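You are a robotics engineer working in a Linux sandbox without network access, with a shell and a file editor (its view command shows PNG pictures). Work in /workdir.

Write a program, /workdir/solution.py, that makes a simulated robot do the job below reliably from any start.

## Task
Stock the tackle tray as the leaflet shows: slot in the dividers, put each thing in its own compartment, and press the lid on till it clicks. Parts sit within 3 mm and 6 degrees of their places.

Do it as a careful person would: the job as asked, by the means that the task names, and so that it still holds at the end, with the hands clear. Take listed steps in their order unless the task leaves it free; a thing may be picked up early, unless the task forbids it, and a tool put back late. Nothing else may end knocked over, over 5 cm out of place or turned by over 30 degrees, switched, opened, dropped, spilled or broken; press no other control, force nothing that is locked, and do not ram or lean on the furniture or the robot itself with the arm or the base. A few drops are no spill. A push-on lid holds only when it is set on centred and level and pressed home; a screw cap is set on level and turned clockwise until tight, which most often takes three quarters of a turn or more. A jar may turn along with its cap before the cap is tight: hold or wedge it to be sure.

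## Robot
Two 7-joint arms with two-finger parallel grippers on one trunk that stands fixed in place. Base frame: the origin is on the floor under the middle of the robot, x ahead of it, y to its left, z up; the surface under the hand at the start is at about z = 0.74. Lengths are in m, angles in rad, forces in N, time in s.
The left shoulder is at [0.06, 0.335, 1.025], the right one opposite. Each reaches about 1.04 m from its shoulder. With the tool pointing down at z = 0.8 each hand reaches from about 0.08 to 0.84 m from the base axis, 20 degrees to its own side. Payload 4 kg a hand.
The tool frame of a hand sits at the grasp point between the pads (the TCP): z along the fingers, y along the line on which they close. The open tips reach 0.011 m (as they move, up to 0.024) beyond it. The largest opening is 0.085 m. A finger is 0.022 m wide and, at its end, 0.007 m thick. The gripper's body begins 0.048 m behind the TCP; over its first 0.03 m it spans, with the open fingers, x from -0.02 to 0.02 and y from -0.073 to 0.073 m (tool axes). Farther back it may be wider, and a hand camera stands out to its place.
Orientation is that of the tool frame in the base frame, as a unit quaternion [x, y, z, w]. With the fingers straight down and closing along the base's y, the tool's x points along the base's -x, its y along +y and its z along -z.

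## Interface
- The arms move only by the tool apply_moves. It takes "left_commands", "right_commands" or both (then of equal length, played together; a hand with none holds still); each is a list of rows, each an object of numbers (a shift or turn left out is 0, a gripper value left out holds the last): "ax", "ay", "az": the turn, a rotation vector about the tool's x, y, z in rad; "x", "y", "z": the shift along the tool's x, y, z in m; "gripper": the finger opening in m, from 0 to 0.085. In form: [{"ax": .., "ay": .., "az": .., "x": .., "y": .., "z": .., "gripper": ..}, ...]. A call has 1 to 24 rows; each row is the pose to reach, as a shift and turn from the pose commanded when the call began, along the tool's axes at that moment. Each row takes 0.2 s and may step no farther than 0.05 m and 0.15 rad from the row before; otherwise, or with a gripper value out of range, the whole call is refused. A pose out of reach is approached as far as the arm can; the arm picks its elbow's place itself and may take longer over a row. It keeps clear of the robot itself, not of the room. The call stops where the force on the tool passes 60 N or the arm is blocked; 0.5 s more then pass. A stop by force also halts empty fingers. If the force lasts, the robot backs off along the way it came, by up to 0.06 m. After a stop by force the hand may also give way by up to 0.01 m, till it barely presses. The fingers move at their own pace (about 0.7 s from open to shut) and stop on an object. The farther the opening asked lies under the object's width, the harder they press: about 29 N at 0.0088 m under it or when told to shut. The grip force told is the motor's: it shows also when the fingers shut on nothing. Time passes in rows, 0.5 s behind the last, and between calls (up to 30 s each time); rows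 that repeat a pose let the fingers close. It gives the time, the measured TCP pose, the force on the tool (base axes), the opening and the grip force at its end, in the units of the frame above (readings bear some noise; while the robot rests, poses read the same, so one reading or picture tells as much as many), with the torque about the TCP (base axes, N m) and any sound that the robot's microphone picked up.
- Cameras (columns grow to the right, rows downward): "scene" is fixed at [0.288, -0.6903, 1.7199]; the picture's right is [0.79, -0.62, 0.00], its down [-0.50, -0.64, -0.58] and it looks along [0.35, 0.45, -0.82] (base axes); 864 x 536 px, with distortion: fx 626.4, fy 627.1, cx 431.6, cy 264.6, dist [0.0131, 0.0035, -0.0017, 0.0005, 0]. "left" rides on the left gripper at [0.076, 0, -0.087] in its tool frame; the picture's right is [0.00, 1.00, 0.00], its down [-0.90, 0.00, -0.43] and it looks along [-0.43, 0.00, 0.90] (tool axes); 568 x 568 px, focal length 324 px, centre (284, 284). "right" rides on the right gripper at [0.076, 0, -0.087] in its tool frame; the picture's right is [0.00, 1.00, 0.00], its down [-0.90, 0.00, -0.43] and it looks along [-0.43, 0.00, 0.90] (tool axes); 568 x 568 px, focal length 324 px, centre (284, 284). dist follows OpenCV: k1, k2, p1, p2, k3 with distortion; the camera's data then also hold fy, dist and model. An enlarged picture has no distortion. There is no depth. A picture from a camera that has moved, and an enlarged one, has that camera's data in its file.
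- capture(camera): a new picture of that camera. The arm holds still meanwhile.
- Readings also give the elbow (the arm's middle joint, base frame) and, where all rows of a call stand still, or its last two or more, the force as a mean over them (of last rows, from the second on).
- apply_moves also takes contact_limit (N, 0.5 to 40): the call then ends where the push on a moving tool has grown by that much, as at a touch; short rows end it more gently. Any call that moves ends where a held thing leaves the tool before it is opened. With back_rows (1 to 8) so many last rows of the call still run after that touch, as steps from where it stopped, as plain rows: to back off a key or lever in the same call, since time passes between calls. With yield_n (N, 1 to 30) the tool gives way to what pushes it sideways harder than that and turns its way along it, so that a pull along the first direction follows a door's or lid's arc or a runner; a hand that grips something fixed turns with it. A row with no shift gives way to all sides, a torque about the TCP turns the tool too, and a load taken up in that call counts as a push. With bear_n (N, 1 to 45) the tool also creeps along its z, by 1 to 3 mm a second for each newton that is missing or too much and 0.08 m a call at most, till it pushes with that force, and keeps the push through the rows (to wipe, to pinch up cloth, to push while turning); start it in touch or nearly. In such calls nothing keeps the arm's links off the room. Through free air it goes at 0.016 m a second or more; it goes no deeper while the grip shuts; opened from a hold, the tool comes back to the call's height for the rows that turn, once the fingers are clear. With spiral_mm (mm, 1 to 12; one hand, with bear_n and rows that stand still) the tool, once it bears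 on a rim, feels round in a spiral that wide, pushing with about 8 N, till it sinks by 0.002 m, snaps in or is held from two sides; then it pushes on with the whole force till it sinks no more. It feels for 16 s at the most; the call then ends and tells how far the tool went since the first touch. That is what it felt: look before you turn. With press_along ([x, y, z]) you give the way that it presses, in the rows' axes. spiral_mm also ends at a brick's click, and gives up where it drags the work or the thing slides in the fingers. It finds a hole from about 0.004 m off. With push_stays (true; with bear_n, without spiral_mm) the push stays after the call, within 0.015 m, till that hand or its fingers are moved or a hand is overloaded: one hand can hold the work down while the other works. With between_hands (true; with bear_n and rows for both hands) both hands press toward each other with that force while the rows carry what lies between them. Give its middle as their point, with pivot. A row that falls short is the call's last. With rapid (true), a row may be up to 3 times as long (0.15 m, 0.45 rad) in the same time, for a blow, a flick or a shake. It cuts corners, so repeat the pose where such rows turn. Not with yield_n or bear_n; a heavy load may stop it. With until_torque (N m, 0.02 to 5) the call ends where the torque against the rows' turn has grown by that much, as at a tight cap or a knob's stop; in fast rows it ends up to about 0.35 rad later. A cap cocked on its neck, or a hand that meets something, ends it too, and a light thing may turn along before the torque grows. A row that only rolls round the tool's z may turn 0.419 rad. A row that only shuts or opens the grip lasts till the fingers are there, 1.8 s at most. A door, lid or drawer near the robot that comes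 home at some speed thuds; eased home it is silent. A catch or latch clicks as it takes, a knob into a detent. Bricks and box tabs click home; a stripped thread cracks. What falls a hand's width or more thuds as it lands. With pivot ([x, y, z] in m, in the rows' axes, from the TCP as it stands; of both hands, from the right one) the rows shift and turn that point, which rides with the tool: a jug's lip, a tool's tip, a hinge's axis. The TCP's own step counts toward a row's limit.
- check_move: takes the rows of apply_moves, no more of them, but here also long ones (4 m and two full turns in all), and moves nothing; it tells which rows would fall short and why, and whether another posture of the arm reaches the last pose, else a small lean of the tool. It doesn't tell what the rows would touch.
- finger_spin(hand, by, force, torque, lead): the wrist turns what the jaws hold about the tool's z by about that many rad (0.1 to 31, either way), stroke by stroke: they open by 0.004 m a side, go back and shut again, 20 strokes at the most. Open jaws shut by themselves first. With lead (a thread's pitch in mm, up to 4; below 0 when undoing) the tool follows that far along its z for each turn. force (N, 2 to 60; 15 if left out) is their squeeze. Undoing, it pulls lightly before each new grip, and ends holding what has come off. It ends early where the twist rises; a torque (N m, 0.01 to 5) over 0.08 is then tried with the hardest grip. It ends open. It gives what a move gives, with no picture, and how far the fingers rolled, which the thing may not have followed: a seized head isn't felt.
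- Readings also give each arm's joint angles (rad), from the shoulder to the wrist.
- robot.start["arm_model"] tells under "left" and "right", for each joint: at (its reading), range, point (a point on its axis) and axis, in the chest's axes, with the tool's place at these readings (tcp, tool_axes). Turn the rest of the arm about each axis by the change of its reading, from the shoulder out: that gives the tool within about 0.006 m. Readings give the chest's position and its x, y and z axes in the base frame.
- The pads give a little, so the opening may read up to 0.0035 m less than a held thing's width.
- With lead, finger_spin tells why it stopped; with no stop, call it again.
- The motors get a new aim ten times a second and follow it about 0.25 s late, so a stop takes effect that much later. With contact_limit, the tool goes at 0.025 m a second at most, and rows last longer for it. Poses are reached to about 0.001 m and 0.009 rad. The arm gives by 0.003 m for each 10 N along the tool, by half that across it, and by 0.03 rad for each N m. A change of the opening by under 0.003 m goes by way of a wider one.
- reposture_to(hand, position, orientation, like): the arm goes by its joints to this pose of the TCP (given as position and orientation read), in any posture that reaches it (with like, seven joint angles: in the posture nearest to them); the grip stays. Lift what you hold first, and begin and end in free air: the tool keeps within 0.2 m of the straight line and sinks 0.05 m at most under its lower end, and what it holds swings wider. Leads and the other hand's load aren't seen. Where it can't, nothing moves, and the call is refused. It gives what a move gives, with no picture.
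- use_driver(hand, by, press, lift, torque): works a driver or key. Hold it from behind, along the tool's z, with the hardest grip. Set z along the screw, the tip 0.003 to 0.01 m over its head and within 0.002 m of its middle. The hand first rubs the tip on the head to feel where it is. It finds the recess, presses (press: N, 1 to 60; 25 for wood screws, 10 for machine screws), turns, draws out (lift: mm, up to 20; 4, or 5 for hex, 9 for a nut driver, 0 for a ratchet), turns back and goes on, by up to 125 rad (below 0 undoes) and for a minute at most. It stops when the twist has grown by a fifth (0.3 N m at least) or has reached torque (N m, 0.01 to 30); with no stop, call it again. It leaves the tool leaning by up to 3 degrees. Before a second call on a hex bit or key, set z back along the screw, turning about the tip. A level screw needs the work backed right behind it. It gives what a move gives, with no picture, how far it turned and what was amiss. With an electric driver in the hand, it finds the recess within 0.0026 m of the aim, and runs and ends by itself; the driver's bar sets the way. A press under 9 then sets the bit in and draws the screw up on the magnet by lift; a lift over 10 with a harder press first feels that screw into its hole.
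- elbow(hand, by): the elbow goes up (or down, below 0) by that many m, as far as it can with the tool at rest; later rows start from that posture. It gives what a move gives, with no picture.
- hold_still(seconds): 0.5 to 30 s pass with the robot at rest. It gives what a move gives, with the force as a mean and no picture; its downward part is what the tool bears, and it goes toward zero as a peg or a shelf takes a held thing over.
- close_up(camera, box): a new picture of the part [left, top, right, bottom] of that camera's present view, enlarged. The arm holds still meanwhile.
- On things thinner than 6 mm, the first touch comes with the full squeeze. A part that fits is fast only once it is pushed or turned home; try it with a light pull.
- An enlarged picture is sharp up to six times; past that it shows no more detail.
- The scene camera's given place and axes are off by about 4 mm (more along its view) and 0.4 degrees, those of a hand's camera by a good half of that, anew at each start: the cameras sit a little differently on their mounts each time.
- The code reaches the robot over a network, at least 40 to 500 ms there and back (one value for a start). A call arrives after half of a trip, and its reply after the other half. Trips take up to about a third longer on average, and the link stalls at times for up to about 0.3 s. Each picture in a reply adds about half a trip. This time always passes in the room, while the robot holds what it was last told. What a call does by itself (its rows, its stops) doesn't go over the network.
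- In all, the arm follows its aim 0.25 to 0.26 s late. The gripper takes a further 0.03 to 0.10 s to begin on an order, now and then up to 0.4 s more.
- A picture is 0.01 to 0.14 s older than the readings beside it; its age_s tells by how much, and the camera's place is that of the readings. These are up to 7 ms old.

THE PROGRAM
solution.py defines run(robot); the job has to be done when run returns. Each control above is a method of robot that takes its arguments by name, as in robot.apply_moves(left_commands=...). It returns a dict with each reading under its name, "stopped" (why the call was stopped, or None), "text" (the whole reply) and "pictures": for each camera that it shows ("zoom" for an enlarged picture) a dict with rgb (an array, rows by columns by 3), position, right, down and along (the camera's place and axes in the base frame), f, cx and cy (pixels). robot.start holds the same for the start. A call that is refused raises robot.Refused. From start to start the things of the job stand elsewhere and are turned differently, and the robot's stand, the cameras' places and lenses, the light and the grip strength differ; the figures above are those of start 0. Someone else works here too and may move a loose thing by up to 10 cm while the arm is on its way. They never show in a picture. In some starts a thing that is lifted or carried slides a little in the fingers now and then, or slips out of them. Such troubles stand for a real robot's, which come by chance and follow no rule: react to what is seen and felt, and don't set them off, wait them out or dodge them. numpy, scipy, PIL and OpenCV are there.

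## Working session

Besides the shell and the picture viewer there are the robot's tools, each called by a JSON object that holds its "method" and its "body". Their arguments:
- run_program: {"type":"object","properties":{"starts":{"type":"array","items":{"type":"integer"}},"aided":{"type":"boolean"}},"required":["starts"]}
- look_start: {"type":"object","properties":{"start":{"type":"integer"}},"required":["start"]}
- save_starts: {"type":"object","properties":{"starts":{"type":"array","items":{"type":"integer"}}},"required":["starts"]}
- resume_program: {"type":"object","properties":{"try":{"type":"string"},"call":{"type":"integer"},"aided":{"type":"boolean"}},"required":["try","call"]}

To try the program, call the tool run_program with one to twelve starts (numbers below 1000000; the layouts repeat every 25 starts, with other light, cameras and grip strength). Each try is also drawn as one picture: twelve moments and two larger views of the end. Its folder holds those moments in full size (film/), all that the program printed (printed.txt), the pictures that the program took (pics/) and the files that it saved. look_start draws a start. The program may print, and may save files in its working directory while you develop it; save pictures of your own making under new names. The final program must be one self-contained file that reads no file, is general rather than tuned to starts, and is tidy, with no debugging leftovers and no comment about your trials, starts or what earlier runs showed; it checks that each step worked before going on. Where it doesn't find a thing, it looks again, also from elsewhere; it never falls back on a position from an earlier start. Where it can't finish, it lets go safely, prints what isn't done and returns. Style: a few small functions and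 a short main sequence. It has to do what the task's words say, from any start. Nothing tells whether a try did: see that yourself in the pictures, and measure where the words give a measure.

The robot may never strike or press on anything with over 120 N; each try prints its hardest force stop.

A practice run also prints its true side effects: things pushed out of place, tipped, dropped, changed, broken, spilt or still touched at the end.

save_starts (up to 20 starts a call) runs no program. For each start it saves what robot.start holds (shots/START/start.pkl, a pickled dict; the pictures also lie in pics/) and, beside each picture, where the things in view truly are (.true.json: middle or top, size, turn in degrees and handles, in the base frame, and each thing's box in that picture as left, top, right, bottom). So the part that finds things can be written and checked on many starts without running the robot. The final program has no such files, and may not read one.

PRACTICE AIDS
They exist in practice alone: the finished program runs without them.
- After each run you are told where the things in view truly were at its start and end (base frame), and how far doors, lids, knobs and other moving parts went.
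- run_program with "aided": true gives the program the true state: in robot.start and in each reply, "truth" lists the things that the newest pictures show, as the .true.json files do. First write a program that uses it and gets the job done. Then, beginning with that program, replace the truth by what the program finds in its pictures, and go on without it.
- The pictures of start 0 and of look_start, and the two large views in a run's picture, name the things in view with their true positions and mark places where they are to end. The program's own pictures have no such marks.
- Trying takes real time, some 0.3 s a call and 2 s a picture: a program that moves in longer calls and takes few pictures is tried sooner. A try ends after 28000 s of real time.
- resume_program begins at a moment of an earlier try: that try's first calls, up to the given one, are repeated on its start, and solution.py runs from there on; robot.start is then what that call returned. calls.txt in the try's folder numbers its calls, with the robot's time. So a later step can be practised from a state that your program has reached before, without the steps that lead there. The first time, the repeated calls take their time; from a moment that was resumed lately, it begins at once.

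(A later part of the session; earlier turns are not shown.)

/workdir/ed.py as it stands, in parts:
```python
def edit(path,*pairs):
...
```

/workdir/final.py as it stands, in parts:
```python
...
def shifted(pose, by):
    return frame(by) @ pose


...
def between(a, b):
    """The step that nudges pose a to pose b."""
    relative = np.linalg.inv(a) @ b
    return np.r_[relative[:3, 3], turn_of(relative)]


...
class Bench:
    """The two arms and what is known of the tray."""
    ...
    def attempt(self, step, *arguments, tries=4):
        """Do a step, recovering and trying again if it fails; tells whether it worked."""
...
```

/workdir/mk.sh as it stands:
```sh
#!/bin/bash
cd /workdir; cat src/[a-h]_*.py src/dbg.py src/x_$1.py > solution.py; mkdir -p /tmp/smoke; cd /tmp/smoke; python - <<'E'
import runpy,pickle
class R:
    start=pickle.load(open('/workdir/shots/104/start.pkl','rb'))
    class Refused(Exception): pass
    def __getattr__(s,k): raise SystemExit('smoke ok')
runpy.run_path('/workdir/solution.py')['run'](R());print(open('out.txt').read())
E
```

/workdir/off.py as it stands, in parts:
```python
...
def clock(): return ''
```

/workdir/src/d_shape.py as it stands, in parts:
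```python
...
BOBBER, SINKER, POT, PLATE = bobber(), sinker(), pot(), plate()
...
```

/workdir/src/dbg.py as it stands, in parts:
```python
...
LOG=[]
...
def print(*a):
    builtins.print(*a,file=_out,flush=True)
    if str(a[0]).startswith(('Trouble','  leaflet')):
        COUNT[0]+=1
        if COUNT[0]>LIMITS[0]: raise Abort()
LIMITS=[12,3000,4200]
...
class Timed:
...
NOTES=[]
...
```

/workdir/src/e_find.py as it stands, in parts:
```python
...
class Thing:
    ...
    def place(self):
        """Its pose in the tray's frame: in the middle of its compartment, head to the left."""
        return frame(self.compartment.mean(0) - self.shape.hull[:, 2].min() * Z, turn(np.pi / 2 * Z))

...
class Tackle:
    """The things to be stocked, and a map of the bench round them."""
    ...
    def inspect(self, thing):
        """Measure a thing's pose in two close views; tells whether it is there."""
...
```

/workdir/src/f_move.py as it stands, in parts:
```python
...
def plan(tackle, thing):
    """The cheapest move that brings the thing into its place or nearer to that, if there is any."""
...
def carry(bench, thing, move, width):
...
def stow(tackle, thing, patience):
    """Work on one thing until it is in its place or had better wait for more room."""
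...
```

```bash
cd /workdir && sed -n 1,420p solution.py
```

```text
"""Stock the tackle tray as the leaflet shows: dividers, then tackle, then the lid."""
import itertools
from contextlib import suppress
from copy import copy
from dataclasses import dataclass, replace

import cv2
import numpy as np
from scipy import ndimage
from scipy.optimize import least_squares
from scipy.spatial import ConvexHull
from scipy.spatial.transform import Rotation

# The robot (lengths in m, angles in rad).
SHOULDER = {"left": np.array([0.06, 0.335, 1.025]), "right": np.array([0.06, -0.335, 1.025])}
WRIST = 0.31                      # from the TCP back to the wrist
STRETCH = (0.30, 0.715)           # comfortable distances from shoulder to wrist
FULL_STRETCH = 0.724
POSTURE = [-0.58, 0.36, 0.0, 1.65, 0.0, 1.15, 0.0]      # joint angles of a parked arm
CAMERA = np.array([0.076, 0.0, -0.087])
CAMERA_TILT, FOCAL, SIDE = 0.445, 323.8, 568

# Heights of the table, the mat on it and the tray on that.
TABLE = 0.74
MAT = TABLE + 0.010
FLOOR = MAT + 0.004
RIM = MAT + 0.040
TRAVEL = RIM + 0.07

TOLERANCE = np.array([0.003, np.radians(6)])
X, Y, Z = np.eye(3)


class Trouble(Exception):
    """A step did not go as planned."""


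class Slip(Trouble):
    """What a hand held has left it."""


class Short(Trouble):
    """An arm could not reach the pose asked of it."""


# ---------------------------------------------------------------- geometry

def unit(v):
    return v / np.maximum(np.linalg.norm(v, axis=-1, keepdims=True), 1e-12)


def wrap(angle):
    return (angle + np.pi) % (2 * np.pi) - np.pi


def bearing(v):
    return np.arctan2(v[..., 1], v[..., 0])


def turn(vector):
    return Rotation.from_rotvec(vector).as_matrix()


def turn_of(matrix):
    return Rotation.from_matrix(matrix[:3, :3]).as_rotvec()


def swing(a, b):
    """The shortest turn that takes direction a to b, as a rotation vector."""
    axis = np.cross(a, b)
    return unit(axis) * np.arctan2(np.linalg.norm(axis), a @ b)


def frame(position=(0, 0, 0), axes=np.eye(3)):
    """A pose as a 4 x 4 matrix, or a stack of them."""
    pose = np.tile(np.eye(4), np.broadcast_shapes(np.shape(position)[:-1], np.shape(axes)[:-2]) + (1, 1))
    pose[..., :3, :3], pose[..., :3, 3] = axes, position
    return pose


def shifted(pose, by):
    return frame(by) @ pose


def nudged(pose, step):
    """The pose shifted by step[:3] and turned by step[3:], along its own axes."""
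    return pose @ frame(step[:3], turn(step[3:]))


def spun(pose, angle):
    """The pose, or poses, turned on the spot about the vertical."""
    return frame(pose[..., :3, 3], turn(angle * Z) @ pose[..., :3, :3])


def cocked(pose, corner, shift, tilt):
    """The pose tipped about one of its corners and shifted, along its own axes."""
    return pose @ frame(np.add(corner, shift), turn(tilt)) @ frame(np.negative(corner))


def between(a, b):
    """The step that nudges pose a to pose b."""
    relative = np.linalg.inv(a) @ b
    return np.r_[relative[:3, 3], turn_of(relative)]


def apart(a, b):
    """Distance and angle between two poses."""
    return np.linalg.norm(between(a, b).reshape(2, 3), axis=1)


def placed(pose, points):
    return np.asarray(points) @ pose[:3, :3].T + pose[:3, 3]


def attitude(heading, lean=(0, 0, 0)):
    """Tool axes: fingers down and camera toward heading, then all tipped by lean."""
    return turn(lean) @ turn(heading * Z) @ np.diag([1.0, -1.0, -1.0])


def box(low, high):
    return np.array(list(itertools.product(*zip(low, high))), float)


def tip_length(gap):
    """How far the finger tips reach beyond the TCP; they swing on an arc."""
    return np.sqrt(0.057 ** 2 - (gap / 2 - 0.005) ** 2) - 0.0326


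def pinch(point, axes, gap):
    """The tool pose that has the middle of the finger tips at the point."""
    return frame(point - tip_length(gap) * axes[..., 2], axes)


def low_corner(axes):
    """From the middle of a finger's tip to its lowest point."""
    return -0.011 * np.clip(8 * axes[..., 2:, 0], -1, 1) * axes[..., 0]


def hand_boxes(gap):
    """Boxes round a hand, in its tool frame: pads, their backs and the links, in pairs; then body and camera."""
    inner, tip = gap / 2, tip_length(gap)
    finger = [box((-0.011, inner, tip - 0.038), (0.011, inner + 0.007, tip)),
              box((-0.007, inner, tip - 0.038), (0.007, inner + 0.014, tip - 0.007)),
              np.r_[box((-0.014, inner, tip - 0.038), (0.014, inner + 0.024, 0))[::2],
                    box((-0.02, inner, -0.048), (0.02, 0.06 + 0.3 * inner, 0))[::2]]]
    return [part * [1, side, 1] for part in finger for side in (1, -1)] + [
        box((-0.038, -0.065, -0.16), (0.038, 0.065, -0.048)), box((-0.06, -0.03, -0.125), (0.1, 0.03, -0.075))]


# ---------------------------------------------------------------- pictures

class View:
    """A hand camera's picture, with the camera's mounting error and colour cast taken out."""

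    def __init__(self, picture, arm):
        axes = np.array([picture["right"], picture["down"], picture["along"]]).T
        self.given = frame(picture["position"], turn(turn_of(axes)))
        self.pose = nudged(self.given, arm.mount)
        self.rgb = picture["rgb"].astype(np.float32) / arm.cast
        self.grey = self.rgb.mean(2)
        self.focal = picture["f"]
        self.centre = np.array([picture["cx"], picture["cy"]]) - 0.5
        self.free = np.ones(self.rgb.shape[:2], np.uint8)
        self.free[max(0, int(self.centre[1] + 0.6 * self.focal)):] = 0
        self.hide(placed(arm.pose, hand_boxes(arm.gap)[:6]))
        self.hide(placed(arm.other.pose, hand_boxes(arm.other.gap)))
        self.free = cv2.erode(self.free, np.ones((int(self.focal / 80) + 3,) * 2), borderValue=0)

    def hide(self, boxes):
        for corners in boxes:
            if placed(np.linalg.inv(self.pose), corners)[:, 2].min() > 0.02:
                cv2.fillConvexPoly(self.free, cv2.convexHull(self.project(corners).astype(np.int32)), 0)

    def through(self, opening):
        """Only that part of the view which looks through an opening with these corners."""
        view = copy(self)
        view.free = self.free & cv2.fillConvexPoly(0 * self.free, cv2.convexHull(self.project(opening).astype(np.int32)), 1)
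        return view

    def project(self, points, camera=None):
        camera = self.pose if camera is None else camera
        local = (points - camera[:3, 3]) @ camera[:3, :3]
        return local[..., :2] / np.maximum(local[..., 2:], 1e-3) * self.focal + self.centre

    def shows(self, points):
        """Which points lie in the picture and not behind a hand."""
        return sample(self.free, self.project(points)) > 0

    def colours(self, points):
        return sample(self.rgb, self.project(points))


def sample(image, pixels):
    sheet = np.clip(pixels, -9, 9999).astype(np.float32).reshape(len(pixels), -1, 2)
    values = cv2.remap(image, sheet, None, cv2.INTER_LINEAR, borderMode=cv2.BORDER_REPLICATE)
    return values.reshape(pixels.shape[:-1] + image.shape[2:])


class Grid:
    """A level patch of the bench, cut into square cells."""

    def __init__(self, middle, half, cell=0.001):
        self.cell, self.corner = cell, np.asarray(middle[:2]) - half
        self.shape = tuple(np.round(2 * np.broadcast_to(half, 2) / cell).astype(int))

    def points(self, z, cells=None):
        cells = np.moveaxis(np.indices(self.shape), 0, -1) if cells is None else np.asarray(cells)
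        return np.concatenate([self.corner + cells * self.cell, np.full(cells.shape[:-1] + (1,), z)], -1)

    def cells(self, points):
        cells = np.round((points[..., :2] - self.corner) / self.cell).astype(np.int32)
        return np.clip(cells, 0, np.array(self.shape, np.int32) - 1)

    def read(self, image, points):
        return image[tuple(np.moveaxis(self.cells(points), -1, 0))]

    def fill(self, image, corners, value):
        return cv2.fillConvexPoly(image, cv2.convexHull(self.cells(corners)[:, ::-1].copy()), float(value))

    def picture(self, view, z):
        """The view as seen from straight above, true for height z, and where it is valid."""
        points = self.points(z)
        return view.colours(points), view.shows(points)


def find_blobs(view, mask, z, least):
    """Patches of a mask, of that area at least, as if they lay at height z: (pose, length)."""
    grid = Grid(view.pose[:3, 3], 0.35)
    points = grid.points(z)
    flat = (sample(mask, view.project(points)) > 0.5) & view.shows(points)
    blobs = []
    for contour in cv2.findContours(flat.T.astype(np.uint8), cv2.RETR_EXTERNAL, cv2.CHAIN_APPROX_SIMPLE)[0]:
        if cv2.contourArea(contour) * grid.cell ** 2 > least:
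            middle, sides, angle = cv2.minAreaRect(contour)
            pose = frame(grid.points(z, middle), turn(np.radians(angle + 90 * (sides[1] > sides[0])) * Z))
            blobs.append((pose, (max(sides) + 1) * grid.cell))
    return blobs


def find_pattern(grid, response, z, points, yaws):
    """The level pose at which the pattern of points best matches a response map, and how well."""
    half = np.linalg.norm(points[:, :2], axis=1).max() + 0.01
    patch, best = Grid((0, 0), half, grid.cell), (-1.0, None)
    response = np.pad(cv2.GaussianBlur(response.astype(np.float32), (0, 0), 1), patch.shape[0] // 2)
    for yaw in yaws:
        pattern = np.zeros(patch.shape, np.float32)
        pattern[tuple(patch.cells(points @ turn(yaw * Z).T).T)] = 1
        match = cv2.matchTemplate(response, pattern / pattern.sum(), cv2.TM_CCORR)
        if match.max() > best[0]:
            best = match.max(), frame(grid.points(z, np.unravel_index(match.argmax(), match.shape)), turn(yaw * Z))
    return best[::-1]


def find_edges(view, image, points, inward, reach):
    """Search across an outline for its edges; inward holds its normals in the picture.

    A grey image has to grow brighter inward; in a colour image any change counts.
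    Gives the edges' pixels and strengths."""
    scale = view.focal / np.linalg.norm(points.mean(0) - view.pose[:3, 3])
    span = max(2.0, reach * scale) + 1
    steps = np.arange(-span, span, 0.5)
    lines = view.project(points)[:, None] + inward[:, None] * steps[:, None]
    along = inward[:, None, ::-1] * [-1, 1]
    profile = np.mean([sample(image, lines + k * along) for k in (-2, -1, 0, 1, 2)], axis=0)
    slope = 2 * ndimage.gaussian_filter1d(profile, 1.5, axis=1, order=1, mode="nearest")
    slope = slope if slope.ndim == 2 else np.linalg.norm(slope, axis=2)
    peak = 1 + (slope * (1 - 0.6 * (steps / span) ** 2))[:, 1:-1].argmax(1)
    before, top, after = (slope[np.arange(len(peak)), peak + k] for k in (-1, 0, 1))
    offset = steps[peak] + 0.5 * np.clip(0.5 * (before - after) / np.minimum(before - 2 * top + after, -1e-9), -1, 1)
    return view.project(points) + inward * offset[:, None], top * view.shows(points)


def along_lines(lines, spacing):
    """Points along lines given as (start, end), and the lines' directions there."""
    rows = []
    for start, end in np.array(lines, float):
        count = max(2, round(np.linalg.norm(end - start) / spacing))
        rows += [(point, unit(end - start)) for point in np.linspace(start, end, count)]
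    return np.moveaxis(np.array(rows), 1, 0)


def match_strips(view, image, pose, strips, width, reach, least):
    """Pair the middles of level, bright strips with the picture: (view, points, pixels, normals)."""
    points, along = strips
    aside = np.cross(Z, along) * width / 2
    here = view.project(placed(pose, points))
    normal = unit(view.project(placed(pose, points + 1e-3 * along)) - here)[:, ::-1] * [1, -1]
    (one, rise), (other, fall) = (find_edges(view, image, placed(pose, points - k * aside), k * normal, reach) for k in (1, -1))
    expected = ((view.project(placed(pose, points + 2 * aside)) - here) * normal).sum(1)
    good = (np.minimum(rise, fall) > least) & (abs(((other - one) * normal).sum(1) - expected) < 1.5 + 0.3 * expected)
    return view, points[good], (one + other)[good] / 2, normal[good]


def outline(view, pose, shape, count=100):
    """Points evenly round a convex shape's silhouette, and the inward normals in the picture."""
    pixels = view.project(placed(pose, shape))
    hull = cv2.convexHull(pixels.astype(np.float32), returnPoints=False)[:, 0]
    hull = np.r_[hull, hull[0]]
    sides = np.diff(pixels[hull], axis=0)
    run = np.r_[0, np.cumsum(np.linalg.norm(sides, axis=1))]
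    at = (np.arange(count) + 0.5) / count * run[-1]
    points = np.stack([np.interp(at, run, shape[hull, k]) for k in range(3)], 1)
    return points, unit(sides[np.searchsorted(run, at) - 1])[:, ::-1] * [-1, 1]


def match_outline(view, image, pose, shape, reach, least):
    points, normal = outline(view, pose, shape)
    pixels, strength = find_edges(view, image, placed(pose, points), normal, reach)
    return view, points[strength > least], pixels[strength > least], normal[strength > least]


def misfit(matches, pose, mount=None):
    """How far, in mm, each matched point lies from its edge."""
    parts = []
    for view, points, pixels, normal in matches:
        camera = view.pose if mount is None else nudged(view.given, mount)
        points = placed(pose, points)
        size = 1000 * np.linalg.norm(points - view.pose[:3, 3], axis=1) / view.focal
        parts.append(((view.project(points, camera) - pixels) * normal).sum(1) * size)
    return np.concatenate(parts)


def solve(errors, leeway, reach):
    """Robust least squares for a step whose entries are expected to be of about the size leeway."""
    leeway, scale = np.asarray(leeway, float), 250 * reach

    def softened(x):
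        e = errors(x * leeway) / scale
        return np.r_[np.sign(e) * np.sqrt(np.log1p(e * e)), x]

    return least_squares(softened, np.zeros(len(leeway)), method="lm", max_nfev=12 * len(leeway), xtol=1e-4).x * leeway


def fit_pose(match, views, pose, leeway, reaches):
    """Draw a pose onto the edges that match() finds; gives it and the number of points that fit."""
    for reach in reaches:
        matches = [match(view, pose, reach) for view in views]
        pose = nudged(pose, solve(lambda step: misfit(matches, nudged(pose, step)), leeway, reach))
    return pose, (abs(misfit(matches, pose)) < 0.6).sum() / len(views)


# ---------------------------------------------------------------- arms

class Arm:
    def __init__(self, robot, side):
        self.robot, self.side, self.shoulder, self.other = robot, side, SHOULDER[side], None
        self.mount, self.cast = np.zeros(6), np.ones(3, np.float32)
        self.read(robot.start)
        self.aim = self.pose
        self.taken_at = self.opening = None       # the tool's pose and opening as it took what it holds

    def read(self, reply):
        self.reply = reply
        self.pose = frame(reply[self.side + "_position"], Rotation.from_quat(reply[self.side + "_orientation"]).as_matrix())
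        self.gap = reply[self.side + "_finger_gap"]
        self.force = np.array(reply[self.side + "_contact_force"])

    def wrist(self, pose):
        """The wrist's place, from the shoulder."""
        return pose[..., :3, 3] - WRIST * pose[..., :3, 2] - self.shoulder

    def roll(self, pose):
        """About how far the wrist is rolled: the tool's heading, counted from straight out."""
        heading = np.arctan2(pose[..., 1, 0] + pose[..., 0, 1], pose[..., 0, 0] - pose[..., 1, 1])
        return wrap(heading - bearing(self.wrist(pose)))

    def angles(self, pose, roll=0.0):
        """Heading and lean of a tool pose, the heading unwound so that the wrist is rolled by about roll."""
        return np.r_[bearing(self.wrist(pose)) + roll + wrap(self.roll(pose) - roll), swing(-Z, pose[:3, 2])]

    def stretch(self, pose):
        return np.linalg.norm(self.wrist(pose), axis=-1)

    def reaches(self, pose, most=STRETCH[1]):
        return (STRETCH[0] < self.stretch(pose)) & (self.stretch(pose) < most) & (abs(self.roll(pose)) < 2.6)

    def serves(self, pose):
        """Whether the arm reaches the pose and the way down to it, at full stretch if need be."""
        return self.reaches(pose, FULL_STRETCH) & self.reaches(shifted(pose, 0.06 * Z), FULL_STRETCH)

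    def eased(self, pose):
        """The pose, leaning outward as far as reach demands."""
        leans = np.outer(np.arange(0, 1, 0.02), unit(np.cross(pose[:3, 3] - self.shoulder, Z)))
        poses = frame(pose[:3, 3], turn(leans) @ pose[:3, :3])
        return poses[(self.stretch(poses) < STRETCH[1]).argmax()]

    def path(self, goals, pace):
        """Poses, a row apart, that lead through the goals without winding the wrist past its stop."""
        roll = self.reply[self.side + "_joint angles"][6] * (0.5 if self.side == "right" else -0.5)
        here, poses = np.r_[self.aim[:3, 3], self.angles(self.aim, roll)], []
        for goal in goals:
            there = np.r_[goal[:3, 3], self.angles(goal)]
            way = there - here
            rows = int(max(np.linalg.norm(way[:3]) / pace, (abs(way[3]) + np.linalg.norm(way[4:])) / min(0.145, 25 * pace))) + 1
            poses += [frame(s[:3], attitude(s[3], s[4:])) for s in np.linspace(here, there, rows + 1)[1:]]
            here = there
        return poses

    def play(self, poses, gap=None, **options):
        """Send poses as rows; tells whether they all ran without a stop."""
        for first in range(0, len(poses), 24):
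            part = poses[first:first + 24]
            rows = [dict(zip(("x", "y", "z", "ax", "ay", "az"), between(self.aim, pose).tolist())) for pose in part]
            if gap is not None:
                rows[0]["gripper"] = float(gap)
            self.read(self.robot.apply_moves(**{self.side + "_commands": rows}, **options))
            if "out of reach" in self.reply["text"] and (apart(self.pose, part[-1]) > (0.003, 0.02)).any() and not self.reply["stopped"]:
                self.aim = self.pose
                raise Short(f"the {self.side} arm fell short")
            if self.reply["stopped"]:
                self.aim = self.pose
                if "left the tool" in self.reply["stopped"] and self.taken_at is not None:
                    self.taken_at = None
                    raise Slip("what was held slipped out")
                return False
            self.aim = part[-1]
        return True

    def move(self, *goals, gap=None, pace=0.04, rest=1):
        while not self.play(self.path(goals, pace) + [goals[-1]] * rest, gap):
```

```bash
cd /workdir && cat src/x_res.py src/x_one.py src/dbg.py; grep -n "^BOBBER\|^SINKER\|^POT\|^MINNOW\|^CRANKBAIT" -A1 solution.py; sed -n 335,372p src/f_move.py; cat ed.py; grep -n "^class Thing" -A85 solution.py
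```

```text
def run(robot):
    b=Bench(robot);r=b.right;r.mount=np.array([-0.0006725922600989698, -0.0018183483067893413, 0.0029355995398412382, 0.0019051259207235704, 0.001495799290628094, -0.0006650431917373733]);r.cast=np.float32([1.1331243515014648, 0.9877091646194458, 0.8791664838790894])
    pose=frame((.6288,-.0625,.755),turn(1.06*Z))
    def where(pose):
        r.face(pose[:3,3],.15);v=r.snap()
        for _ in range(2): pose,n=fit_pose(lambda v,p,reach:match_outline(v,paint_map(v.rgb,'peach',1),p,PLATE.hull,reach,.1),[v],pose,LEVEL*[1,1,1,1,1,3],(.015,.006,.002))
        return pose
    def truth():
        t=robot.capture(camera='right')['truth'];t=t if isinstance(t,list) else sum(t.values(),[])
        return [(x['centre'],x.get('yaw'),x.get('tilt')) for x in t if 'divider' in x['name'] and x['centre'][0]>.58]
    for lean,skew,off,sq in ((33,1,0,.005),(35,0,-.0005,.005),(33,3,-.0005,.004),(38,0,-.002,.006),(35,1,0,.008),(34,1,0,1)):
      try:
        pose=where(pose);c=pose[:3,3]-.001*Z;yaw=bearing(pose[:,0])
        head=yaw+np.arctan2(34,57.3)-np.radians(skew)-np.pi/2;w=.0573/np.cos(np.arctan2(34,57.3)-np.radians(skew))
        ax=attitude(head)@turn(np.radians(lean)*Y);low=low_corner(ax);g=w+.006
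        p=pinch(c+off*unit(low*[1,1,0])-low,ax,g);hover=nudged(p,[0,0,-.045,0,0,0])
        def tip(): return (r.pose[:3,3]+tip_length(r.gap)*r.pose[:3,2]+low-c)*1e3
        r.travel(hover,gap=g);r.home_in(hover);near=nudged(p,[0,0,-.005,0,0,0])
        if r.feel(near,limit=3,pace=.003): r.home_in(near,.0005)
        ok=r.feel(shifted(p,-.003*Z),limit=2,pace=.001);print('probe',lean,skew,off,sq,c*1e3,round(np.degrees(yaw),1),round(w*1e3,1),tip(),r.force)
        if tip()[2]<2:
          at=r.pose
          try:
            r.move(shifted(r.aim,.001*Z));r.grip(max(0,w-sq));print('   shut',r.gap,tip(),r.force,r.reply['right_gripper_force'])
            r.aim=at=r.pose
            r.move(shifted(at,.01*Z),pace=.002)
          except Slip: print('   slip',tip())
          print('   up',r.gap,r.reply['right_gripper_force'],truth())
          with suppress(Slip): r.feel(at)
        r.grip(g);r.move(hover,pace=.01)
      except Trouble as e: print(e);r.aim=r.pose
LIMITS[:]=[4,700,900]
def _run(robot):
    b=Bench(robot);b.attempt(b.calibrate);T=Tackle(b);b.upset=True
    print(b.attempt(slot_divider,T,0,tries=3));b.attempt(b.withdraw)
def run(robot):
  try: _run(Timed(robot))
  except Abort: print('ABORT')
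  except Exception:
    import traceback;print(traceback.format_exc())
  finally: print('END',clock());pickle.dump((LOG,NOTES),open('log.pkl','wb'))
# ---- debug
import pickle, time
LOG=[]
def keep(tag,v,**k):
    d=dict(v.__dict__);d['rgb']=d['grey']=None;d['free']=cv2.imencode('.png',v.free)[1];d['raw']=cv2.imencode('.png',v.raw)[1];LOG.append((tag,d,k))
_vi=View.__init__
def _init(self,picture,arm):
    _vi(self,picture,arm);self.raw=picture['rgb'];self.tool=arm.pose;self.gap=arm.gap;self.other=(arm.other.pose,arm.other.gap);self.cast=arm.cast.copy();self.side=arm.side;self.n=len(LOG);self.t=arm.reply['t'];keep('v',self)
View.__init__=_init
np.set_printoptions(suppress=True,linewidth=200,precision=2)
def show(p): return f"{np.round(p[:3,3]*1e3,1)} {np.round(np.degrees(turn_of(p)),2)}"
def extra(arm): return [l[:150] for l in arm.reply['text'].split('\n') if not l.startswith(('left_','right_','t:','chest')) and 'joints allow' not in l and 'as was asked' not in l]
import builtins
_out=open('out.txt','w')
COUNT=[0]
class Abort(Exception): pass
def print(*a):
    builtins.print(*a,file=_out,flush=True)
    if str(a[0]).startswith(('Trouble','  leaflet')):
        COUNT[0]+=1
        if COUNT[0]>LIMITS[0]: raise Abort()
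LIMITS=[12,3000,4200]
T0=time.time();SPENT={}
def clock(): return f"wall {time.time()-T0:.0f} cpu {time.process_time():.0f} "+' '.join(f'{k[:5]} {n}/{s:.0f}' for k,(n,s) in SPENT.items())
class Timed:
    def __init__(s,robot): s.robot=robot;s.start=robot.start;s.Refused=robot.Refused
    def __getattr__(s,k):
        def f(**kw):
            t=time.time();r=getattr(s.robot,k)(**kw);n,x=SPENT.get(k,(0,0));SPENT[k]=(n+1,x+time.time()-t)
            if 'heard' in r['text']: print('  HEARD',[l for l in r['text'].split('\n') if 'heard' in l],r.get('t'))
            if r.get('t',0)>LIMITS[1] or time.time()-T0>LIMITS[2]: raise Abort()
            return r
        return f
NOTES=[]
def note(tag,name,views,pose): NOTES.append((tag,name,[v.n for v in views],pose))
def tilt(p): return np.degrees(np.arccos(np.clip(p[2,2],-1,1)))
def att(p): return f"{np.round(p[:3,3]*1e3)} {np.round(Rotation.from_matrix(p[:3,:3]@attitude(0)).as_euler('ZXY',degrees=True))}"
1074:MINNOW = lure([(-51, 1.6), (-37, 4.8), (-27, 6.5), (-17, 7.8), (-7, 8.8), (7, 9.5), (23, 9), (33, 7.9), (43, 5.6), (50, 1.8)],
1075-              thickness=16.4, spot=[(15, -1.9, 7.9), (2.3, 1.2, 0.1)], eye=(41.3, -2.1, 6.2),
--
1077:CRANKBAIT = lure([(-31.6, 2), (-18, 7.5), (-8, 10.8), (0, 12.5), (6, 13), (12, 12.3), (17, 10.5), (22, 7.3), (25.5, 2.5)],
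1078-                 thickness=18, spot=[(5.7, -2.7, 8.6), (1.4, 1.8, 0.1)], eye=(20.6, -2.4, 7.2),
--
1080:BOBBER, SINKER, POT, PLATE = bobber(), sinker(), pot(), plate()
1081-
    strokes = [(along + k / 6 * aside + 0.008 * (-1) ** k * target[:3, 0], k / 6 * angle) for k in range(1, 7)]
    axes = arm.eased(frame(crest + 0.04 * Z, attitude(bearing(bench.tray[:, 0]) - angle)))[:3, :3]
    press_and_draw(arm, pinch(crest + 0.25 * aside, axes, gap), gap, strokes + [(way, angle)])


def advance(tackle, thing, patience):
    """Look at a thing and make one move with it, unless it is in its place or a move costs more than the patience."""
    bench = tackle.bench
    if thing.pose is None or not (tackle.inspect(thing) or tackle.rummage(thing)):
        tackle.seek(thing)
        thing.waits = thing.pose is None
        return
    host = tackle.host_of(thing)
    thing.measure(bench.tray)
    if host is thing: print('  error',round(thing.error[0]*1e3,1),round(np.degrees(thing.error[1]),1),between(bench.tray@thing.place,thing.pose)*[1e3,1e3,1e3,57.3,57.3,57.3])
    allowed = TOLERANCE * (0.65 if thing.corrections < 4 else 0.85, 0.85)
    if host is thing and ((thing.error < allowed).all() or thing.corrections > 7):
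        thing.done = True
        return
    thing.corrections += host is thing
    move = plan(tackle, thing)
    thing.waits = not bench.in_tray(thing.pose) and (move.cost if move else np.inf) > patience
    if thing.waits:
        return
    thing.moves += 1
    lies_flat = host is thing and thing.pose[2, 2] > np.cos(allowed[1]) and thing.error[1] < np.pi / 2
    if move and (thing.shape is SINKER or not lies_flat):
        print('  move',move.arm.side,round(move.cost,1),round(move.gap,3),'pick',att(move.pick),'put',att(move.put))
        carry(bench, thing, move, thing.shape.width)
    elif host and not thing.shape.round and abs(between(bench.tray @ host.place, frame(thing.grip))[1]) > 0.008:
        shunt(bench, thing, host)
    else:
        drag(tackle, thing, host)


def stow(tackle, thing, patience):
    """Work on one thing until it is in its place or had better wait for more room."""
    thing.waits = False
def edit(path,*pairs):
    s=open(path).read()
    for a,b in zip(pairs[::2],pairs[1::2]):
        if isinstance(a,tuple):
            assert s.count(a[0])==1,(path,a[0],s.count(a[0]))
            i=s.index(a[0]);j=s.index(a[1],i+1) if a[1] else len(s);s=s[:i]+b+s[j:]
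        else:
            assert s.count(a)==1,(path,a,s.count(a));s=s.replace(a,b)
    open(path,'w').write(s)
1213:class Thing:
1214-    name: str
1215-    shape: Shape
1216-    colour: str
1217-    lane: int
1218-    span: tuple                   # the slots between which its compartment lies
1219-    pose: np.ndarray = None       # where it was last seen or put
1220-    error: np.ndarray = None      # how far it was then shifted and turned from its place
1221-    botched: tuple = ()           # the tool's poses in the last tries to take it that came to nothing
1222-    searches: int = 0
1223-    moves: int = 0
1224-    corrections: int = 0
1225-    doubted: bool = False         # whether the last look before gripping it missed it
1226-    waits: bool = False           # whether it is left until its neighbours are out of the way
1227-    done: bool = False
1228-
1229-    @property
1230-    def compartment(self):
1231-        """The corners of its compartment, in the tray's frame."""
1232-        ends = np.clip(SLOT * np.array(self.span) + (0.001, -0.001), WALL - TRAY_HALF[1], TRAY_HALF[1] - WALL)
1233-        return box(((WALL - LANE) / 2, ends[0], FLOOR - RIM), ((LANE - WALL) / 2, ends[1], FLOOR - RIM)) + self.lane * LANE * X
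1234-
1235-    @property
1236-    def place(self):
1237-        """Its pose in the tray's frame: in the middle of its compartment, head to the left."""
1238-        return frame(self.compartment.mean(0) - self.shape.hull[:, 2].min() * Z, turn(np.pi / 2 * Z))
1239-
1240-    @property
1241-    def grip(self):
1242-        """The point at which the fingers take it; a pot is taken by whichever end is up."""
1243-        return placed(self.pose, self.shape.grip * (self.pose[2, 2] if self.shape is POT else 1))
1244-
1245-    @property
1246-    def axis(self):
1247-        return self.pose[:3, 2 if self.shape.round else 0]
1248-
1249-    @property
1250-    def oblong(self):
1251-        """Whether it lies along its axis, so that the fingers have to straddle that."""
1252-        return not self.shape.round or self.shape is not BOBBER and abs(self.axis[2]) < 0.5
1253-
1254-    def houses(self, tray, pose, margin=0.0):
1255-        return (abs(between(tray, pose)[:2] - self.place[:2, 3]) < np.ptp(self.compartment, axis=0)[:2] / 2 + margin).all()
1256-
1257-    def covers(self, point):
1258-        if self.pose is None:
1259-            return False
1260-        rim = cv2.convexHull(np.float32(placed(self.pose, self.shape.hull)[:, :2]))
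1261-        return cv2.pointPolygonTest(rim, point[:2].tolist(), True) > -0.006
1262-
1263-    def measure(self, tray):
1264-        shift, angle = between(tray @ self.place, self.pose).reshape(2, 3)
1265-        self.error = np.linalg.norm([shift * [1, 1, 0], swing(Z, self.pose[:3, 2]) if self.shape.round else angle], axis=1)
1266-
1267-
1268-def leaflet():
1269-    return [Thing("blue minnow", MINNOW, "blue", 1, (0, 3)), Thing("pink minnow", MINNOW, "pink", 1, (-3, 0)),
1270-            Thing("red crankbait", CRANKBAIT, "red", 0, (1, 3)), Thing("yellow crankbait", CRANKBAIT, "yellow", 0, (-1, 1)),
1271-            Thing("green crankbait", CRANKBAIT, "green", 0, (-3, -1)),
1272-            Thing("first bobber", BOBBER, "red", -1, (2, 3)), Thing("second bobber", BOBBER, "red", -1, (1, 2)),
1273-            Thing("first sinker", SINKER, "lead", -1, (0, 1)), Thing("second sinker", SINKER, "lead", -1, (-1, 0)),
1274-            Thing("split shot pot", POT, "lead", -1, (-2, -1)), Thing("swivel pot", POT, "blue", -1, (-3, -2))]
1275-
1276-
1277-def bare_map(view, paint):
1278-    """Where a view shows the bare mat, or the bare wood."""
1279-    return paint_map(view.rgb, paint, 0) * (1 - np.max([paint_map(view.rgb, other, 1) for other in ("green", "yellow", "red")], axis=0))
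1280-
1281-
1282-def sightings(view, grid, where, shape, colour):
1283-    """Likely poses of one kind of thing in a wide view, each with its agreement and how it stands out from the bench."""
1284-    points, size, spots = grid.points(MAT + 0.008), 0.3 * shape.width / grid.cell, []
1285-    for paint, most in ((colour, 6), ("white", 2))[:1 + (shape is POT or shape is BOBBER)]:      # these are white underneath
1286-        likeness = sample(paint_map(view.rgb, paint, 1), view.project(points))
1287-        response = (cv2.GaussianBlur(likeness, (0, 0), size) - cv2.GaussianBlur(likeness, (0, 0), 2.5 * size)) * view.shows(points)
1288-        peaks = np.argwhere(where & (response > 0.12) & (response == ndimage.maximum_filter(response, int(0.03 / grid.cell))))
1289-        spots += sorted(map(tuple, peaks), key=lambda peak: -response[peak])[:most]
1290-    bare = np.maximum(bare_map(view, "mat"), bare_map(view, "wood"))
1291-    for pose, agreement in (search_lying([view], shape, colour, points[spot], rounds=12) for spot in spots):
1292-        rim, inward = outline(view, pose, shape.hull)
1293-        outside, inside = (sample(bare, view.project(placed(pose, rim)) + step * inward).mean() for step in (-5, 4))
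1294-        yield pose, agreement.mean(), outside - inside
1295-
1296-
1297-class Tackle:
1298-    """The things to be stocked, and a map of the bench round them."""
```

```bash
cd /workdir && sed -n 420,702p solution.py
```

```text
        while not self.play(self.path(goals, pace) + [goals[-1]] * rest, gap):
            if "left the tool" not in self.reply["stopped"]:       # which is also said of a thing that was only touched
                raise Trouble(self.reply["stopped"])

    def feel(self, *goals, limit=4.0, pace=0.005):
        """Move gently until something is touched; tells whether the last goal was reached."""
        return self.play(self.path(goals, pace), contact_limit=limit)

    def lower(self, goal, beyond):
        """Go down by touch to the goal or a little beyond, checking an early touch; gives the height left."""
        for limit in (2.5, 3, 3.5):
            if self.feel(shifted(goal, -beyond * Z), limit=limit, pace=0.003) or (self.pose - goal)[2, 3] < 0.001:
                break
        return (self.pose - goal)[2, 3]

    def travel(self, goal, gap=None):
        """Rise, cross above everything on the bench and come to the goal."""
        if (apart(self.aim, goal) < 1e-4).all():
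            return
        over = [self.eased(shifted(pose, (TRAVEL - pose[2, 3]) * Z)) for pose in (self.aim, goal) if pose[2, 3] < TRAVEL]
        if self.aim[2, 3] < TRAVEL - 0.01 and gap is not None:
            self.move(over.pop(0), rest=0)
        self.move(*over, goal, gap=gap)

    def home_in(self, goal, within=0.0006):
        """Work off the little that friction leaves between the tool and its goal."""
        for _ in range(4):
            self.aim = self.pose
            if np.linalg.norm((self.pose - goal)[:2, 3]) < within:
                return
            self.move(goal, pace=0.005)

    def slide(self, goal):
        """Bear down on what the tool touches, and move level to the goal."""
        for _ in range(4):
            path = self.path([shifted(goal, (self.aim - goal)[2, 3] * Z)], 0.002)
            self.play(([self.aim] * 6 + path + path[-1:] * 2)[:24], bear_n=3.0, press_along=(-self.aim[2, :3]).tolist())
            self.aim = self.pose
            if np.linalg.norm((self.pose - goal)[:2, 3]) < 0.0006 and len(path) < 19:
                return

    def grip(self, gap):
        self.play([self.aim] * 2, gap)

    def take(self, goal, width, flat=False):
        """Go the last of the way by touch and shut the fingers on something of that width."""
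        if not (self.feel(goal, limit=2, pace=0.001) if flat else self.feel(goal)):
            if apart(self.pose, goal)[0] > 0.006:
                raise Trouble("the fingers met something")
            swing_out = tip_length(width) - tip_length(self.gap)       # the tips need this room as they shut
            self.move(nudged(self.aim, [0, 0, min(0, 0.0007 - swing_out), 0, 0, 0]))
        self.opening, least = self.gap, width - 0.003 if flat else 0.6 * width
        self.grip(least - 0.008 if flat else 0)
        self.aim = self.taken_at = self.pose
        if not least < self.gap < width + 0.004:
            self.release(self.opening)
            raise Trouble("the fingers took no proper hold")

    def release(self, gap):
        """Open the fingers that far and draw them back."""
        self.grip(gap)
        self.taken_at = None
        back = nudged(self.aim, [0, 0, -0.015, 0, 0, 0])
        self.move(back, shifted(back, 0.025 * Z), pace=0.006, rest=0)

    def put_back(self):
        """Set down whatever is still held where it was taken."""
        if self.taken_at is not None and self.gap > 0.001:
            if apart(self.pose, self.taken_at)[0] > 0.003:
                self.travel(shifted(self.taken_at, 0.03 * Z))
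                self.feel(self.taken_at)
            self.release(self.opening)
        self.taken_at = None

    def flipped(self):
        """Whether the shoulder or the wrist is in its other posture, in which the arm cannot move freely."""
        angles = self.reply[self.side + "_joint angles"]
        return (abs(angles[0]) > 1 and angles[1] < 0) or abs(angles[4]) > 1.9 or angles[5] < 0

    def park(self):
        spot = self.shoulder * [0, 1.7, 0] + [0.42, 0, 0.98]
        axes = attitude(bearing(spot - self.shoulder))
        with suppress(Short):
            self.travel(frame(spot, axes))
        if self.flipped() or apart(self.pose, frame(spot, axes))[1] > 0.05:
            self.read(self.robot.reposture_to(hand=self.side, position=spot.tolist(), like=POSTURE,
                                              orientation=Rotation.from_matrix(axes).as_quat().tolist()))
            self.aim = self.pose

    def snap(self, point=None, size=None):
        """A picture from where the hand is; enlarged to a field of that size round the point, if given."""
        if point is None:
            return View(self.robot.capture(camera=self.side)["pictures"][self.side], self)
        local = turn(CAMERA_TILT * Y) @ (placed(np.linalg.inv(self.pose), point) - CAMERA)
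        half = int(np.clip(FOCAL * size / 2 * np.linalg.norm(local) / local[2] ** 2, 48, SIDE / 2))
        column, row = np.clip(SIDE / 2 + FOCAL * np.array([local[1], -local[0]]) / local[2], half, SIDE - half).astype(int).tolist()
        reply = self.robot.close_up(camera=self.side, box=[column - half, row - half, column + half, row + half])
        return View(reply["pictures"]["zoom"], self)

    def face(self, point, distance, twist=0.0, slant=0.0):
        """Point the camera at the point, slanting that much from the vertical along the heading.

        The heading is twist from straight out. Where reach demands it, the hand leans."""
        if self.flipped():
            self.park()
        out = unit((point - self.shoulder) * [1, 1, 0])
        for lean in sorted(np.arange(-1.2, 0.6, 0.04), key=abs):
            axes = turn(lean * np.cross(Z, out)) @ attitude(bearing(out) + twist) @ turn((CAMERA_TILT + slant) * Y)
            sight = axes @ turn(-CAMERA_TILT * Y) @ Z
            near = point - axes @ CAMERA
            pose = frame(near - sight * max(distance, (near[2] - TRAVEL) / sight[2]), axes)
            if self.reaches(pose):
                return self.travel(pose, gap=0.085)
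        raise Trouble(f"the {self.side} arm cannot look there")


# ---------------------------------------------------------------- the tray
# Its frame lies in the middle of its rim: x across the lanes, away from the robot; y along them.

TRAY_HALF = np.array([0.0925, 0.1375])
TRAY_RIM = box((*-TRAY_HALF, 0), (*TRAY_HALF, 0))
WALL, LANE, SLOT = 0.0025, 0.06083, 0.045
WALLS_X, ENDS_Y = LANE * np.array([-1.5, -0.5, 0.5, 1.5]), (TRAY_HALF[1] - WALL / 2) * np.array([-1, 1])
WALL_TOPS = along_lines([[(x, (k + 0.2) * SLOT, 0), (x, (k + 0.8) * SLOT, 0)] for x in WALLS_X for k in range(-3, 3)]
                        + [[(x - 0.024, y, 0), (x + 0.024, y, 0)] for x in (-LANE, 0, LANE) for y in ENDS_Y], 0.004)
RIB_TOPS = along_lines([[(x + side * 0.0255, y, -0.001), (x + side * 0.028, y, -0.001)] for x in (-LANE, 0, LANE)
                        for side in (-1, 1) for y in np.add.outer(SLOT * np.arange(-2, 3), [-0.0032, 0.0032]).flat], 1)
RIBS = np.array([box((x + side * 0.0246, y - 0.004, 0), (x + side * LANE / 2, y + 0.004, 0))
                 for x in (-LANE, 0, LANE) for side in (-1, 1) for y in SLOT * np.arange(-2, 3)])
LEVEL = np.array([0.01, 0.01, 0, 0, 0, 0.05])


def match_ribs(view, pose, reach):
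    return match_strips(view, view.grey, pose, RIB_TOPS, 0.0013, reach, 4)


def match_tray(view, pose, reach):
    walls = match_strips(view, view.grey, pose, WALL_TOPS, WALL, reach, 4)
    if reach > 0.0025:
        return walls
    return view, *(np.concatenate(pair) for pair in zip(walls[1:], match_ribs(view, pose, reach)[1:]))


def spot_tray(view):
    """Roughly where the tray is: its wall tops make a ladder of thin white lines, and there is little colour inside it."""
    grid, inside = Grid(view.pose[:3, 3], 0.4, 0.002), Grid((0, 0), TRAY_HALF, 0.004).points(0)
    image, valid = grid.picture(view, RIM)
    thin = np.minimum(cv2.morphologyEx(image.min(2), cv2.MORPH_TOPHAT, np.ones((5, 5))) / 50, 1) * valid
    pose, score = find_pattern(grid, thin, RIM, WALL_TOPS[0], np.radians(np.arange(-45, 46, 1.5)))
    hues = unit(cv2.blur(image, (3, 3)) + 6)
    tinted = np.linalg.norm(hues - np.median(grid.read(hues, placed(pose, inside)), axis=(0, 1)), axis=2) > 0.06

    def merit(tray):
        return grid.read(cv2.blur(thin, (3, 3)), placed(tray, WALL_TOPS[0])).mean() - grid.read(tinted, placed(tray, inside)).mean()

    return max(pose @ frame(np.outer((0, -1, 1), LANE * X)), key=merit) if score > 0.2 else None


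def find_tray(arm):
    for spot in ((0.66, -0.2), (0.66, -0.4), (0.66, 0.0), (0.5, -0.2)):
        arm.face(np.array([*spot, RIM]), 0.36, slant=-0.25)
        view = arm.snap()
        tray = spot_tray(view)
        if tray is not None:
            return tray
    raise Trouble("the tray was not found")


def calibrate(arm, views, tray, leeway):
    """Find the camera's mounting error and colour cast, and the tray, from views of the tray."""
    loose = [0.01] * 3 + [0.02] * 3
    poses = [fit_pose(match_tray, [view], tray, loose, (0.008, 0.004, 0.002))[0] for view in views]
    matches = [match_tray(view, pose, 0.001) for view, pose in zip(views, poses)]
    for reach in (0.01, 0.003, 0.001):
        step = solve(lambda s: misfit(matches, nudged(tray, s[:6]), arm.mount + s[6:]), [*leeway, *loose], reach)
        tray, arm.mount = nudged(tray, step[:6]), arm.mount + step[6:]
    errors = abs(misfit(matches, tray, arm.mount))
    walls = sum(np.isclose(match[1][:, :1], WALLS_X).sum(0) for match in matches)
    if len(errors) < 150 or np.median(errors) > 0.4 or walls.min() < 4:
        raise Trouble(f"the {arm.side} camera's views of the tray disagree")
    inside = placed(tray, Grid((0, 0.07), 0.05, 0.004).points(0))
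    white = np.median(np.concatenate([unit(view.colours(inside))[view.shows(inside)] for view in views]), axis=0)
    arm.cast = arm.cast * white / white.mean()
    return tray


def circle_tray(arm, tray):
    views = []
    for twist, slant, y in ((1.4, -0.3, 0.07), (0, -0.3, -0.07), (0, 0.2, 0.07), (-1.4, -0.3, 0.07)):
        point = placed(tray, (-0.02, y, 0))
        arm.face(point, 0.2, twist, slant)
        views.append(arm.snap(point, 0.2))
    return views


class Bench:
    """The two arms and what is known of the tray."""

    def __init__(self, robot):
        self.left, self.right = Arm(robot, "left"), Arm(robot, "right")
        self.left.other, self.right.other = self.right, self.left
        self.tray, self.rack, self.upset, self.mishaps = None, [], False, 0

    def calibrate(self):
        self.withdraw()
        tray = find_tray(self.right)
        self.tray = calibrate(self.right, circle_tray(self.right, tray), tray, LEVEL)
        self.right.park()
        calibrate(self.left, circle_tray(self.left, self.tray), self.tray, LEVEL)

    def watch(self, arm):
        """Hold the arm's camera on the tray from its own side, out of the other arm's way."""
        side = np.sign(arm.shoulder[1])
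        point = np.round(self.tray[:3, 3] + 0.06 * side * Y, 2)
        arm.face(point, 0.42, side * np.pi / 2 - bearing(point - arm.shoulder), -0.95)

    def make_way(self, arm, point):
        """Take the other arm out of the way of work at the point."""
        if np.sign(arm.other.shoulder[1]) * (point[1] - self.tray[1, 3]) > TRAY_HALF[1]:
            arm.other.park()
        else:
            self.watch(arm.other)

    def arm_for(self, point):
        """The arm nearer to the point, with the other out of its way."""
        arm = self.left if point[1] > 0.14 or np.linalg.norm((point - self.right.shoulder)[:2]) > 0.8 else self.right
        self.make_way(arm, point)
        return arm

    def refit_tray(self, *views):
        """The tray's pose near the known one. Its ribs show whether it is right along the lanes, too."""
        fits = []
        for shift in sorted(0.003 * np.arange(-3, 4), key=abs):
            tray, _ = fit_pose(match_tray, views, self.tray @ frame(shift * Y), LEVEL, (0.006, 0.002, 0.001))
            ribs = misfit([match_ribs(view, tray, 0.001) for view in views], tray)
            share = (abs(ribs) < 0.6).sum() / max(8, sum(view.shows(placed(tray, RIB_TOPS[0])).sum() for view in views))
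            if share > 0.75:
                return tray
            fits.append((share, tray))
        share, tray = max(fits, key=lambda fit: fit[0])
        if share < 0.45:
            raise Trouble("the tray is not where it was")
        return tray

    def two_views(self, arm, point, size):
        """Enlarged views of a point over the tray from both hands, made to agree on where the tray is."""
        self.watch(arm.other)
        self.tray = self.refit_tray(arm.snap())
        views = [arm.snap(point, size), arm.other.snap(point, max(size, 0.15))]
        views[1].pose = self.tray @ np.linalg.inv(self.refit_tray(views[1])) @ views[1].pose
        return views

    def recover(self):
        """After a mishap: empty the hands and look where the tray is."""
        self.withdraw()
        if self.tray is not None:
            self.tray = find_tray(self.right)
            self.right.face(self.tray[:3, 3], 0.25, slant=-0.2)
            self.tray = self.refit_tray(self.right.snap())

    def attempt(self, step, *arguments, tries=4):
        """Do a step, recovering and trying again if it fails; tells whether it worked."""
        for _ in range(tries):
            try:
                if self.upset:
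                    self.recover()
                step(*arguments)
                self.upset = False
                return True
            except (Trouble, self.left.robot.Refused) as trouble:
                print(f"Trouble: {trouble}.")
                self.upset, self.mishaps = True, self.mishaps + 1
        return False

    def withdraw(self):
        for arm in (self.left, self.right):
            arm.put_back()
            arm.park()

    def in_tray(self, pose, margin=0.0):
        return (abs(between(self.tray, pose)[:2]) < TRAY_HALF + margin).all()
```

```bash
cd /workdir && python - <<'E'
from ed import edit
edit('src/f_move.py',"    if move and (thing.shape is SINKER or not lies_flat):\n",
"""    along, across = abs(between(bench.tray @ thing.place, thing.pose)[:2])
    rocks = thing.shape is SINKER or thing.shape is BOBBER and across < min(along, 0.0025)       # if drawn by its top
    if move and (rocks or not lies_flat):
""")
import subprocess
f=subprocess.getoutput("grep -l 'robot.Refused' src/[a-h]_*.py")
edit(f,"except (Trouble, self.left.robot.Refused) as trouble:","except (Trouble, self.left.robot.Refused, ValueError, cv2.error) as trouble:")
E
cat > src/x_bob.py <<'E'
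LIMITS[:]=[6,3200,1100]
def _run(robot):
    b=Bench(robot);b.attempt(b.calibrate);T=Tackle(b)
    for t in T.things[5:]: t.pose=b.tray@t.place
    b.attempt(T.chart)
    for t in T.things[5:]: t.pose=b.tray@t.place;t.done=True
    true_place=Thing.place.fget;OFF={}
    Thing.place=property(lambda s:shifted(true_place(s),OFF.get(s.name,np.zeros(3))))
    def settle(t):
        t.done=False;t.corrections=t.moves=0;stow(T,t,np.inf);print('RESULT',t.name,t.done,t.corrections,t.error*[1e3,57.3])
    settle(T.things[5])
    for k,off in ((6,(-2,-4)),(5,(1,6.5)),(6,(2,5)),(5,(-1.5,-6)),(6,(0,3)),(5,(2.5,2))):
        t=T.things[k];print('SETUP',t.name,off)
        OFF[t.name]=np.r_[off,0]/1e3
        def mis():
            T.inspect(t);carry(b,t,plan(T,t),t.shape.width)
        b.attempt(mis,tries=1);OFF.clear()
        settle(t)
    b.attempt(b.withdraw)
def run(robot):
  try: _run(Timed(robot))
  except Abort: print('ABORT')
  except Exception:
    import traceback;print(traceback.format_exc())
  finally: print('END',clock());pickle.dump((LOG,NOTES),open('log.pkl','wb'))
E
grep -n "def chart" -A32 src/e_find.py; grep -n "^def bobber" -A12 src/d_shape.py; ./mk.sh bob
```

```text
103:    def chart(self):
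104-        """Look the bench over, if that has not been done yet."""
105-        if self.ground is None:
106-            self.survey(BESIDE_TRAY, tray_too=False)
107-
108-    def survey(self, spots, least=0.4, tray_too=True):
109-        """Look at spots of the bench for the things whose whereabouts are unknown."""
110-        views = []
111-        for x, y in spots:
112-            arm, point = self.bench.left if y > 0.02 else self.bench.right, self.origin + (x, y, MAT)
113-            self.bench.make_way(arm, point)
114-            arm.face(point, 0.32, slant=-0.2)
115-            views.append(arm.snap())
116-        self.map_ground(views)
117-        extent = morph(self.mat, cv2.MORPH_DILATE, 100) | morph(self.wood, cv2.MORPH_DILATE, 50)
118-        tray = self.grid.fill(np.zeros_like(extent), placed(self.bench.tray, 1.15 * TRAY_RIM), 1)
119-        self.assign(views, [extent > tray] + [tray > 0] * tray_too, least)
120-        self.clutter[morph(self.heights(self.things), cv2.MORPH_DILATE, 25) > 0] = 0
121-
122-    def seek(self, thing):
123-        """Look for a thing round where it was last, then all over the bench."""
124-        last, thing.pose = thing.pose, None
125-        thing.searches += 1
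126-        if last is not None:
127-            self.mistaken.append((thing.shape, last))
128-            self.survey([last[:2, 3] - self.origin[:2]], least=0.55)
129-        if thing.pose is None:
130-            for other in self.things:     # it may have pushed them aside
131-                if other.pose is not None and not self.bench.in_tray(other.pose):
132-                    other.pose = None
133-            self.survey(CHANCE.normal(BESIDE_TRAY + ELSEWHERE, 0.02))
134-
135-    def map_ground(self, views):
95:def bobber():
96-    body, button = skin(ball(14.5), 500), skin(ball(3.3) + 0.0145 * Z, 120)
97-    patches = [(None, body[:250], 1), ("white", body[250:], 0.5), ("white", button[:45], 4)]
98-    return Shape(ball(14.5), patches, grip=0 * Z, depth=0.0063, width=0.029, opening=0.030, steady=False)
99-
100-
101-def sinker():
102-    hull = lathe([(-10, 8.5), (-8.7, 9.9), (-7, 10.4), (0, 9.2), (7, 7.2), (13.5, 3.3)])
103-    patches = [(None, skin(hull, 400), 1), ("brass", skin(ball(2) + 0.016 * Z, 40), 8)]
104-    return Shape(hull, patches, grip=-0.002 * Z, depth=0.007, width=0.0205, opening=0.025, steady=True)
105-
106-
107-def pot():smoke ok
```

{"method": "resume_program", "body": {"try": "050_start293", "call": 528, "aided": false}}

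```text
start 293: the program ran to its end; ended at 1151 s after 1 calls; force stops 0; side effects: none; picture: runs/051_start293/film.png
truly, at the start (base frame, m): divider middle [0.52, -0.104, 0.767], turned 0.0 degrees; divider middle [0.52, -0.14, 0.767], turned 0.0 degrees; divider middle [0.52, -0.176, 0.767], turned 0.0 degrees; divider middle [0.52, -0.212, 0.767], turned 0.0 degrees; divider middle [0.52, -0.248, 0.767], turned 0.0 degrees; divider middle [0.52, -0.284, 0.767], turned 0.0 degrees; divider middle [0.52, -0.32, 0.767], turned 0.0 degrees; divider middle [0.52, -0.356, 0.767], turned 0.0 degrees; blue minnow lure middle [0.77, 0.048, 0.758], turned -90.0 degrees; pink minnow lure middle [0.533, 0.136, 0.758], turned -73.0 degrees; red crankbait middle [0.497, -0.062, 0.759], turned 29.0 degrees; yellow crankbait middle [0.652, 0.101, 0.759], turned 80.0 degrees; green crankbait middle [0.683, 0.185, 0.754], turned 77.0 degrees; round bobber middle [0.502, 0.025, 0.766], turned 20.0 degrees; round bobber middle [0.601, 0.19, 0.756], turned 137.0 degrees; bell sinker middle [0.839, 0.059, 0.752], turned -164.0 degrees
truly, at the end (base frame, m): divider middle [0.623, -0.142, 0.771], turned 1.0 degrees; divider middle [0.624, -0.187, 0.771], turned 1.0 degrees; divider middle [0.685, -0.185, 0.771], turned 1.0 degrees; divider middle [0.625, -0.232, 0.771], turned 1.0 degrees; divider middle [0.747, -0.229, 0.771], turned 1.0 degrees; divider middle [0.626, -0.276, 0.771], turned 1.0 degrees; divider middle [0.687, -0.275, 0.771], turned 1.0 degrees; divider middle [0.627, -0.321, 0.771], turned 1.0 degrees; blue minnow lure middle [0.77, 0.048, 0.758], turned -90.0 degrees; pink minnow lure middle [0.533, 0.136, 0.758], turned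 -73.0 degrees; red crankbait middle [0.497, -0.062, 0.759], turned 29.0 degrees; yellow crankbait middle [0.652, 0.101, 0.759], turned 80.0 degrees; green crankbait middle [0.682, 0.186, 0.754], turned 75.0 degrees; round bobber middle [0.624, -0.115, 0.77], turned -160.0 degrees; round bobber middle [0.623, -0.164, 0.77], turned -43.0 degrees; bell sinker middle [0.624, -0.21, 0.766], turned 75.0 degrees
```

```bash
cd /workdir; cat runs/051_start293/out.txt; ls runs/051_start293
```

```text
ABORT
END wall 1378 cpu 1 apply 1/4
calls.txt
film
film.png
log.pkl
out.txt
pics
printed.txt
solution.py
```

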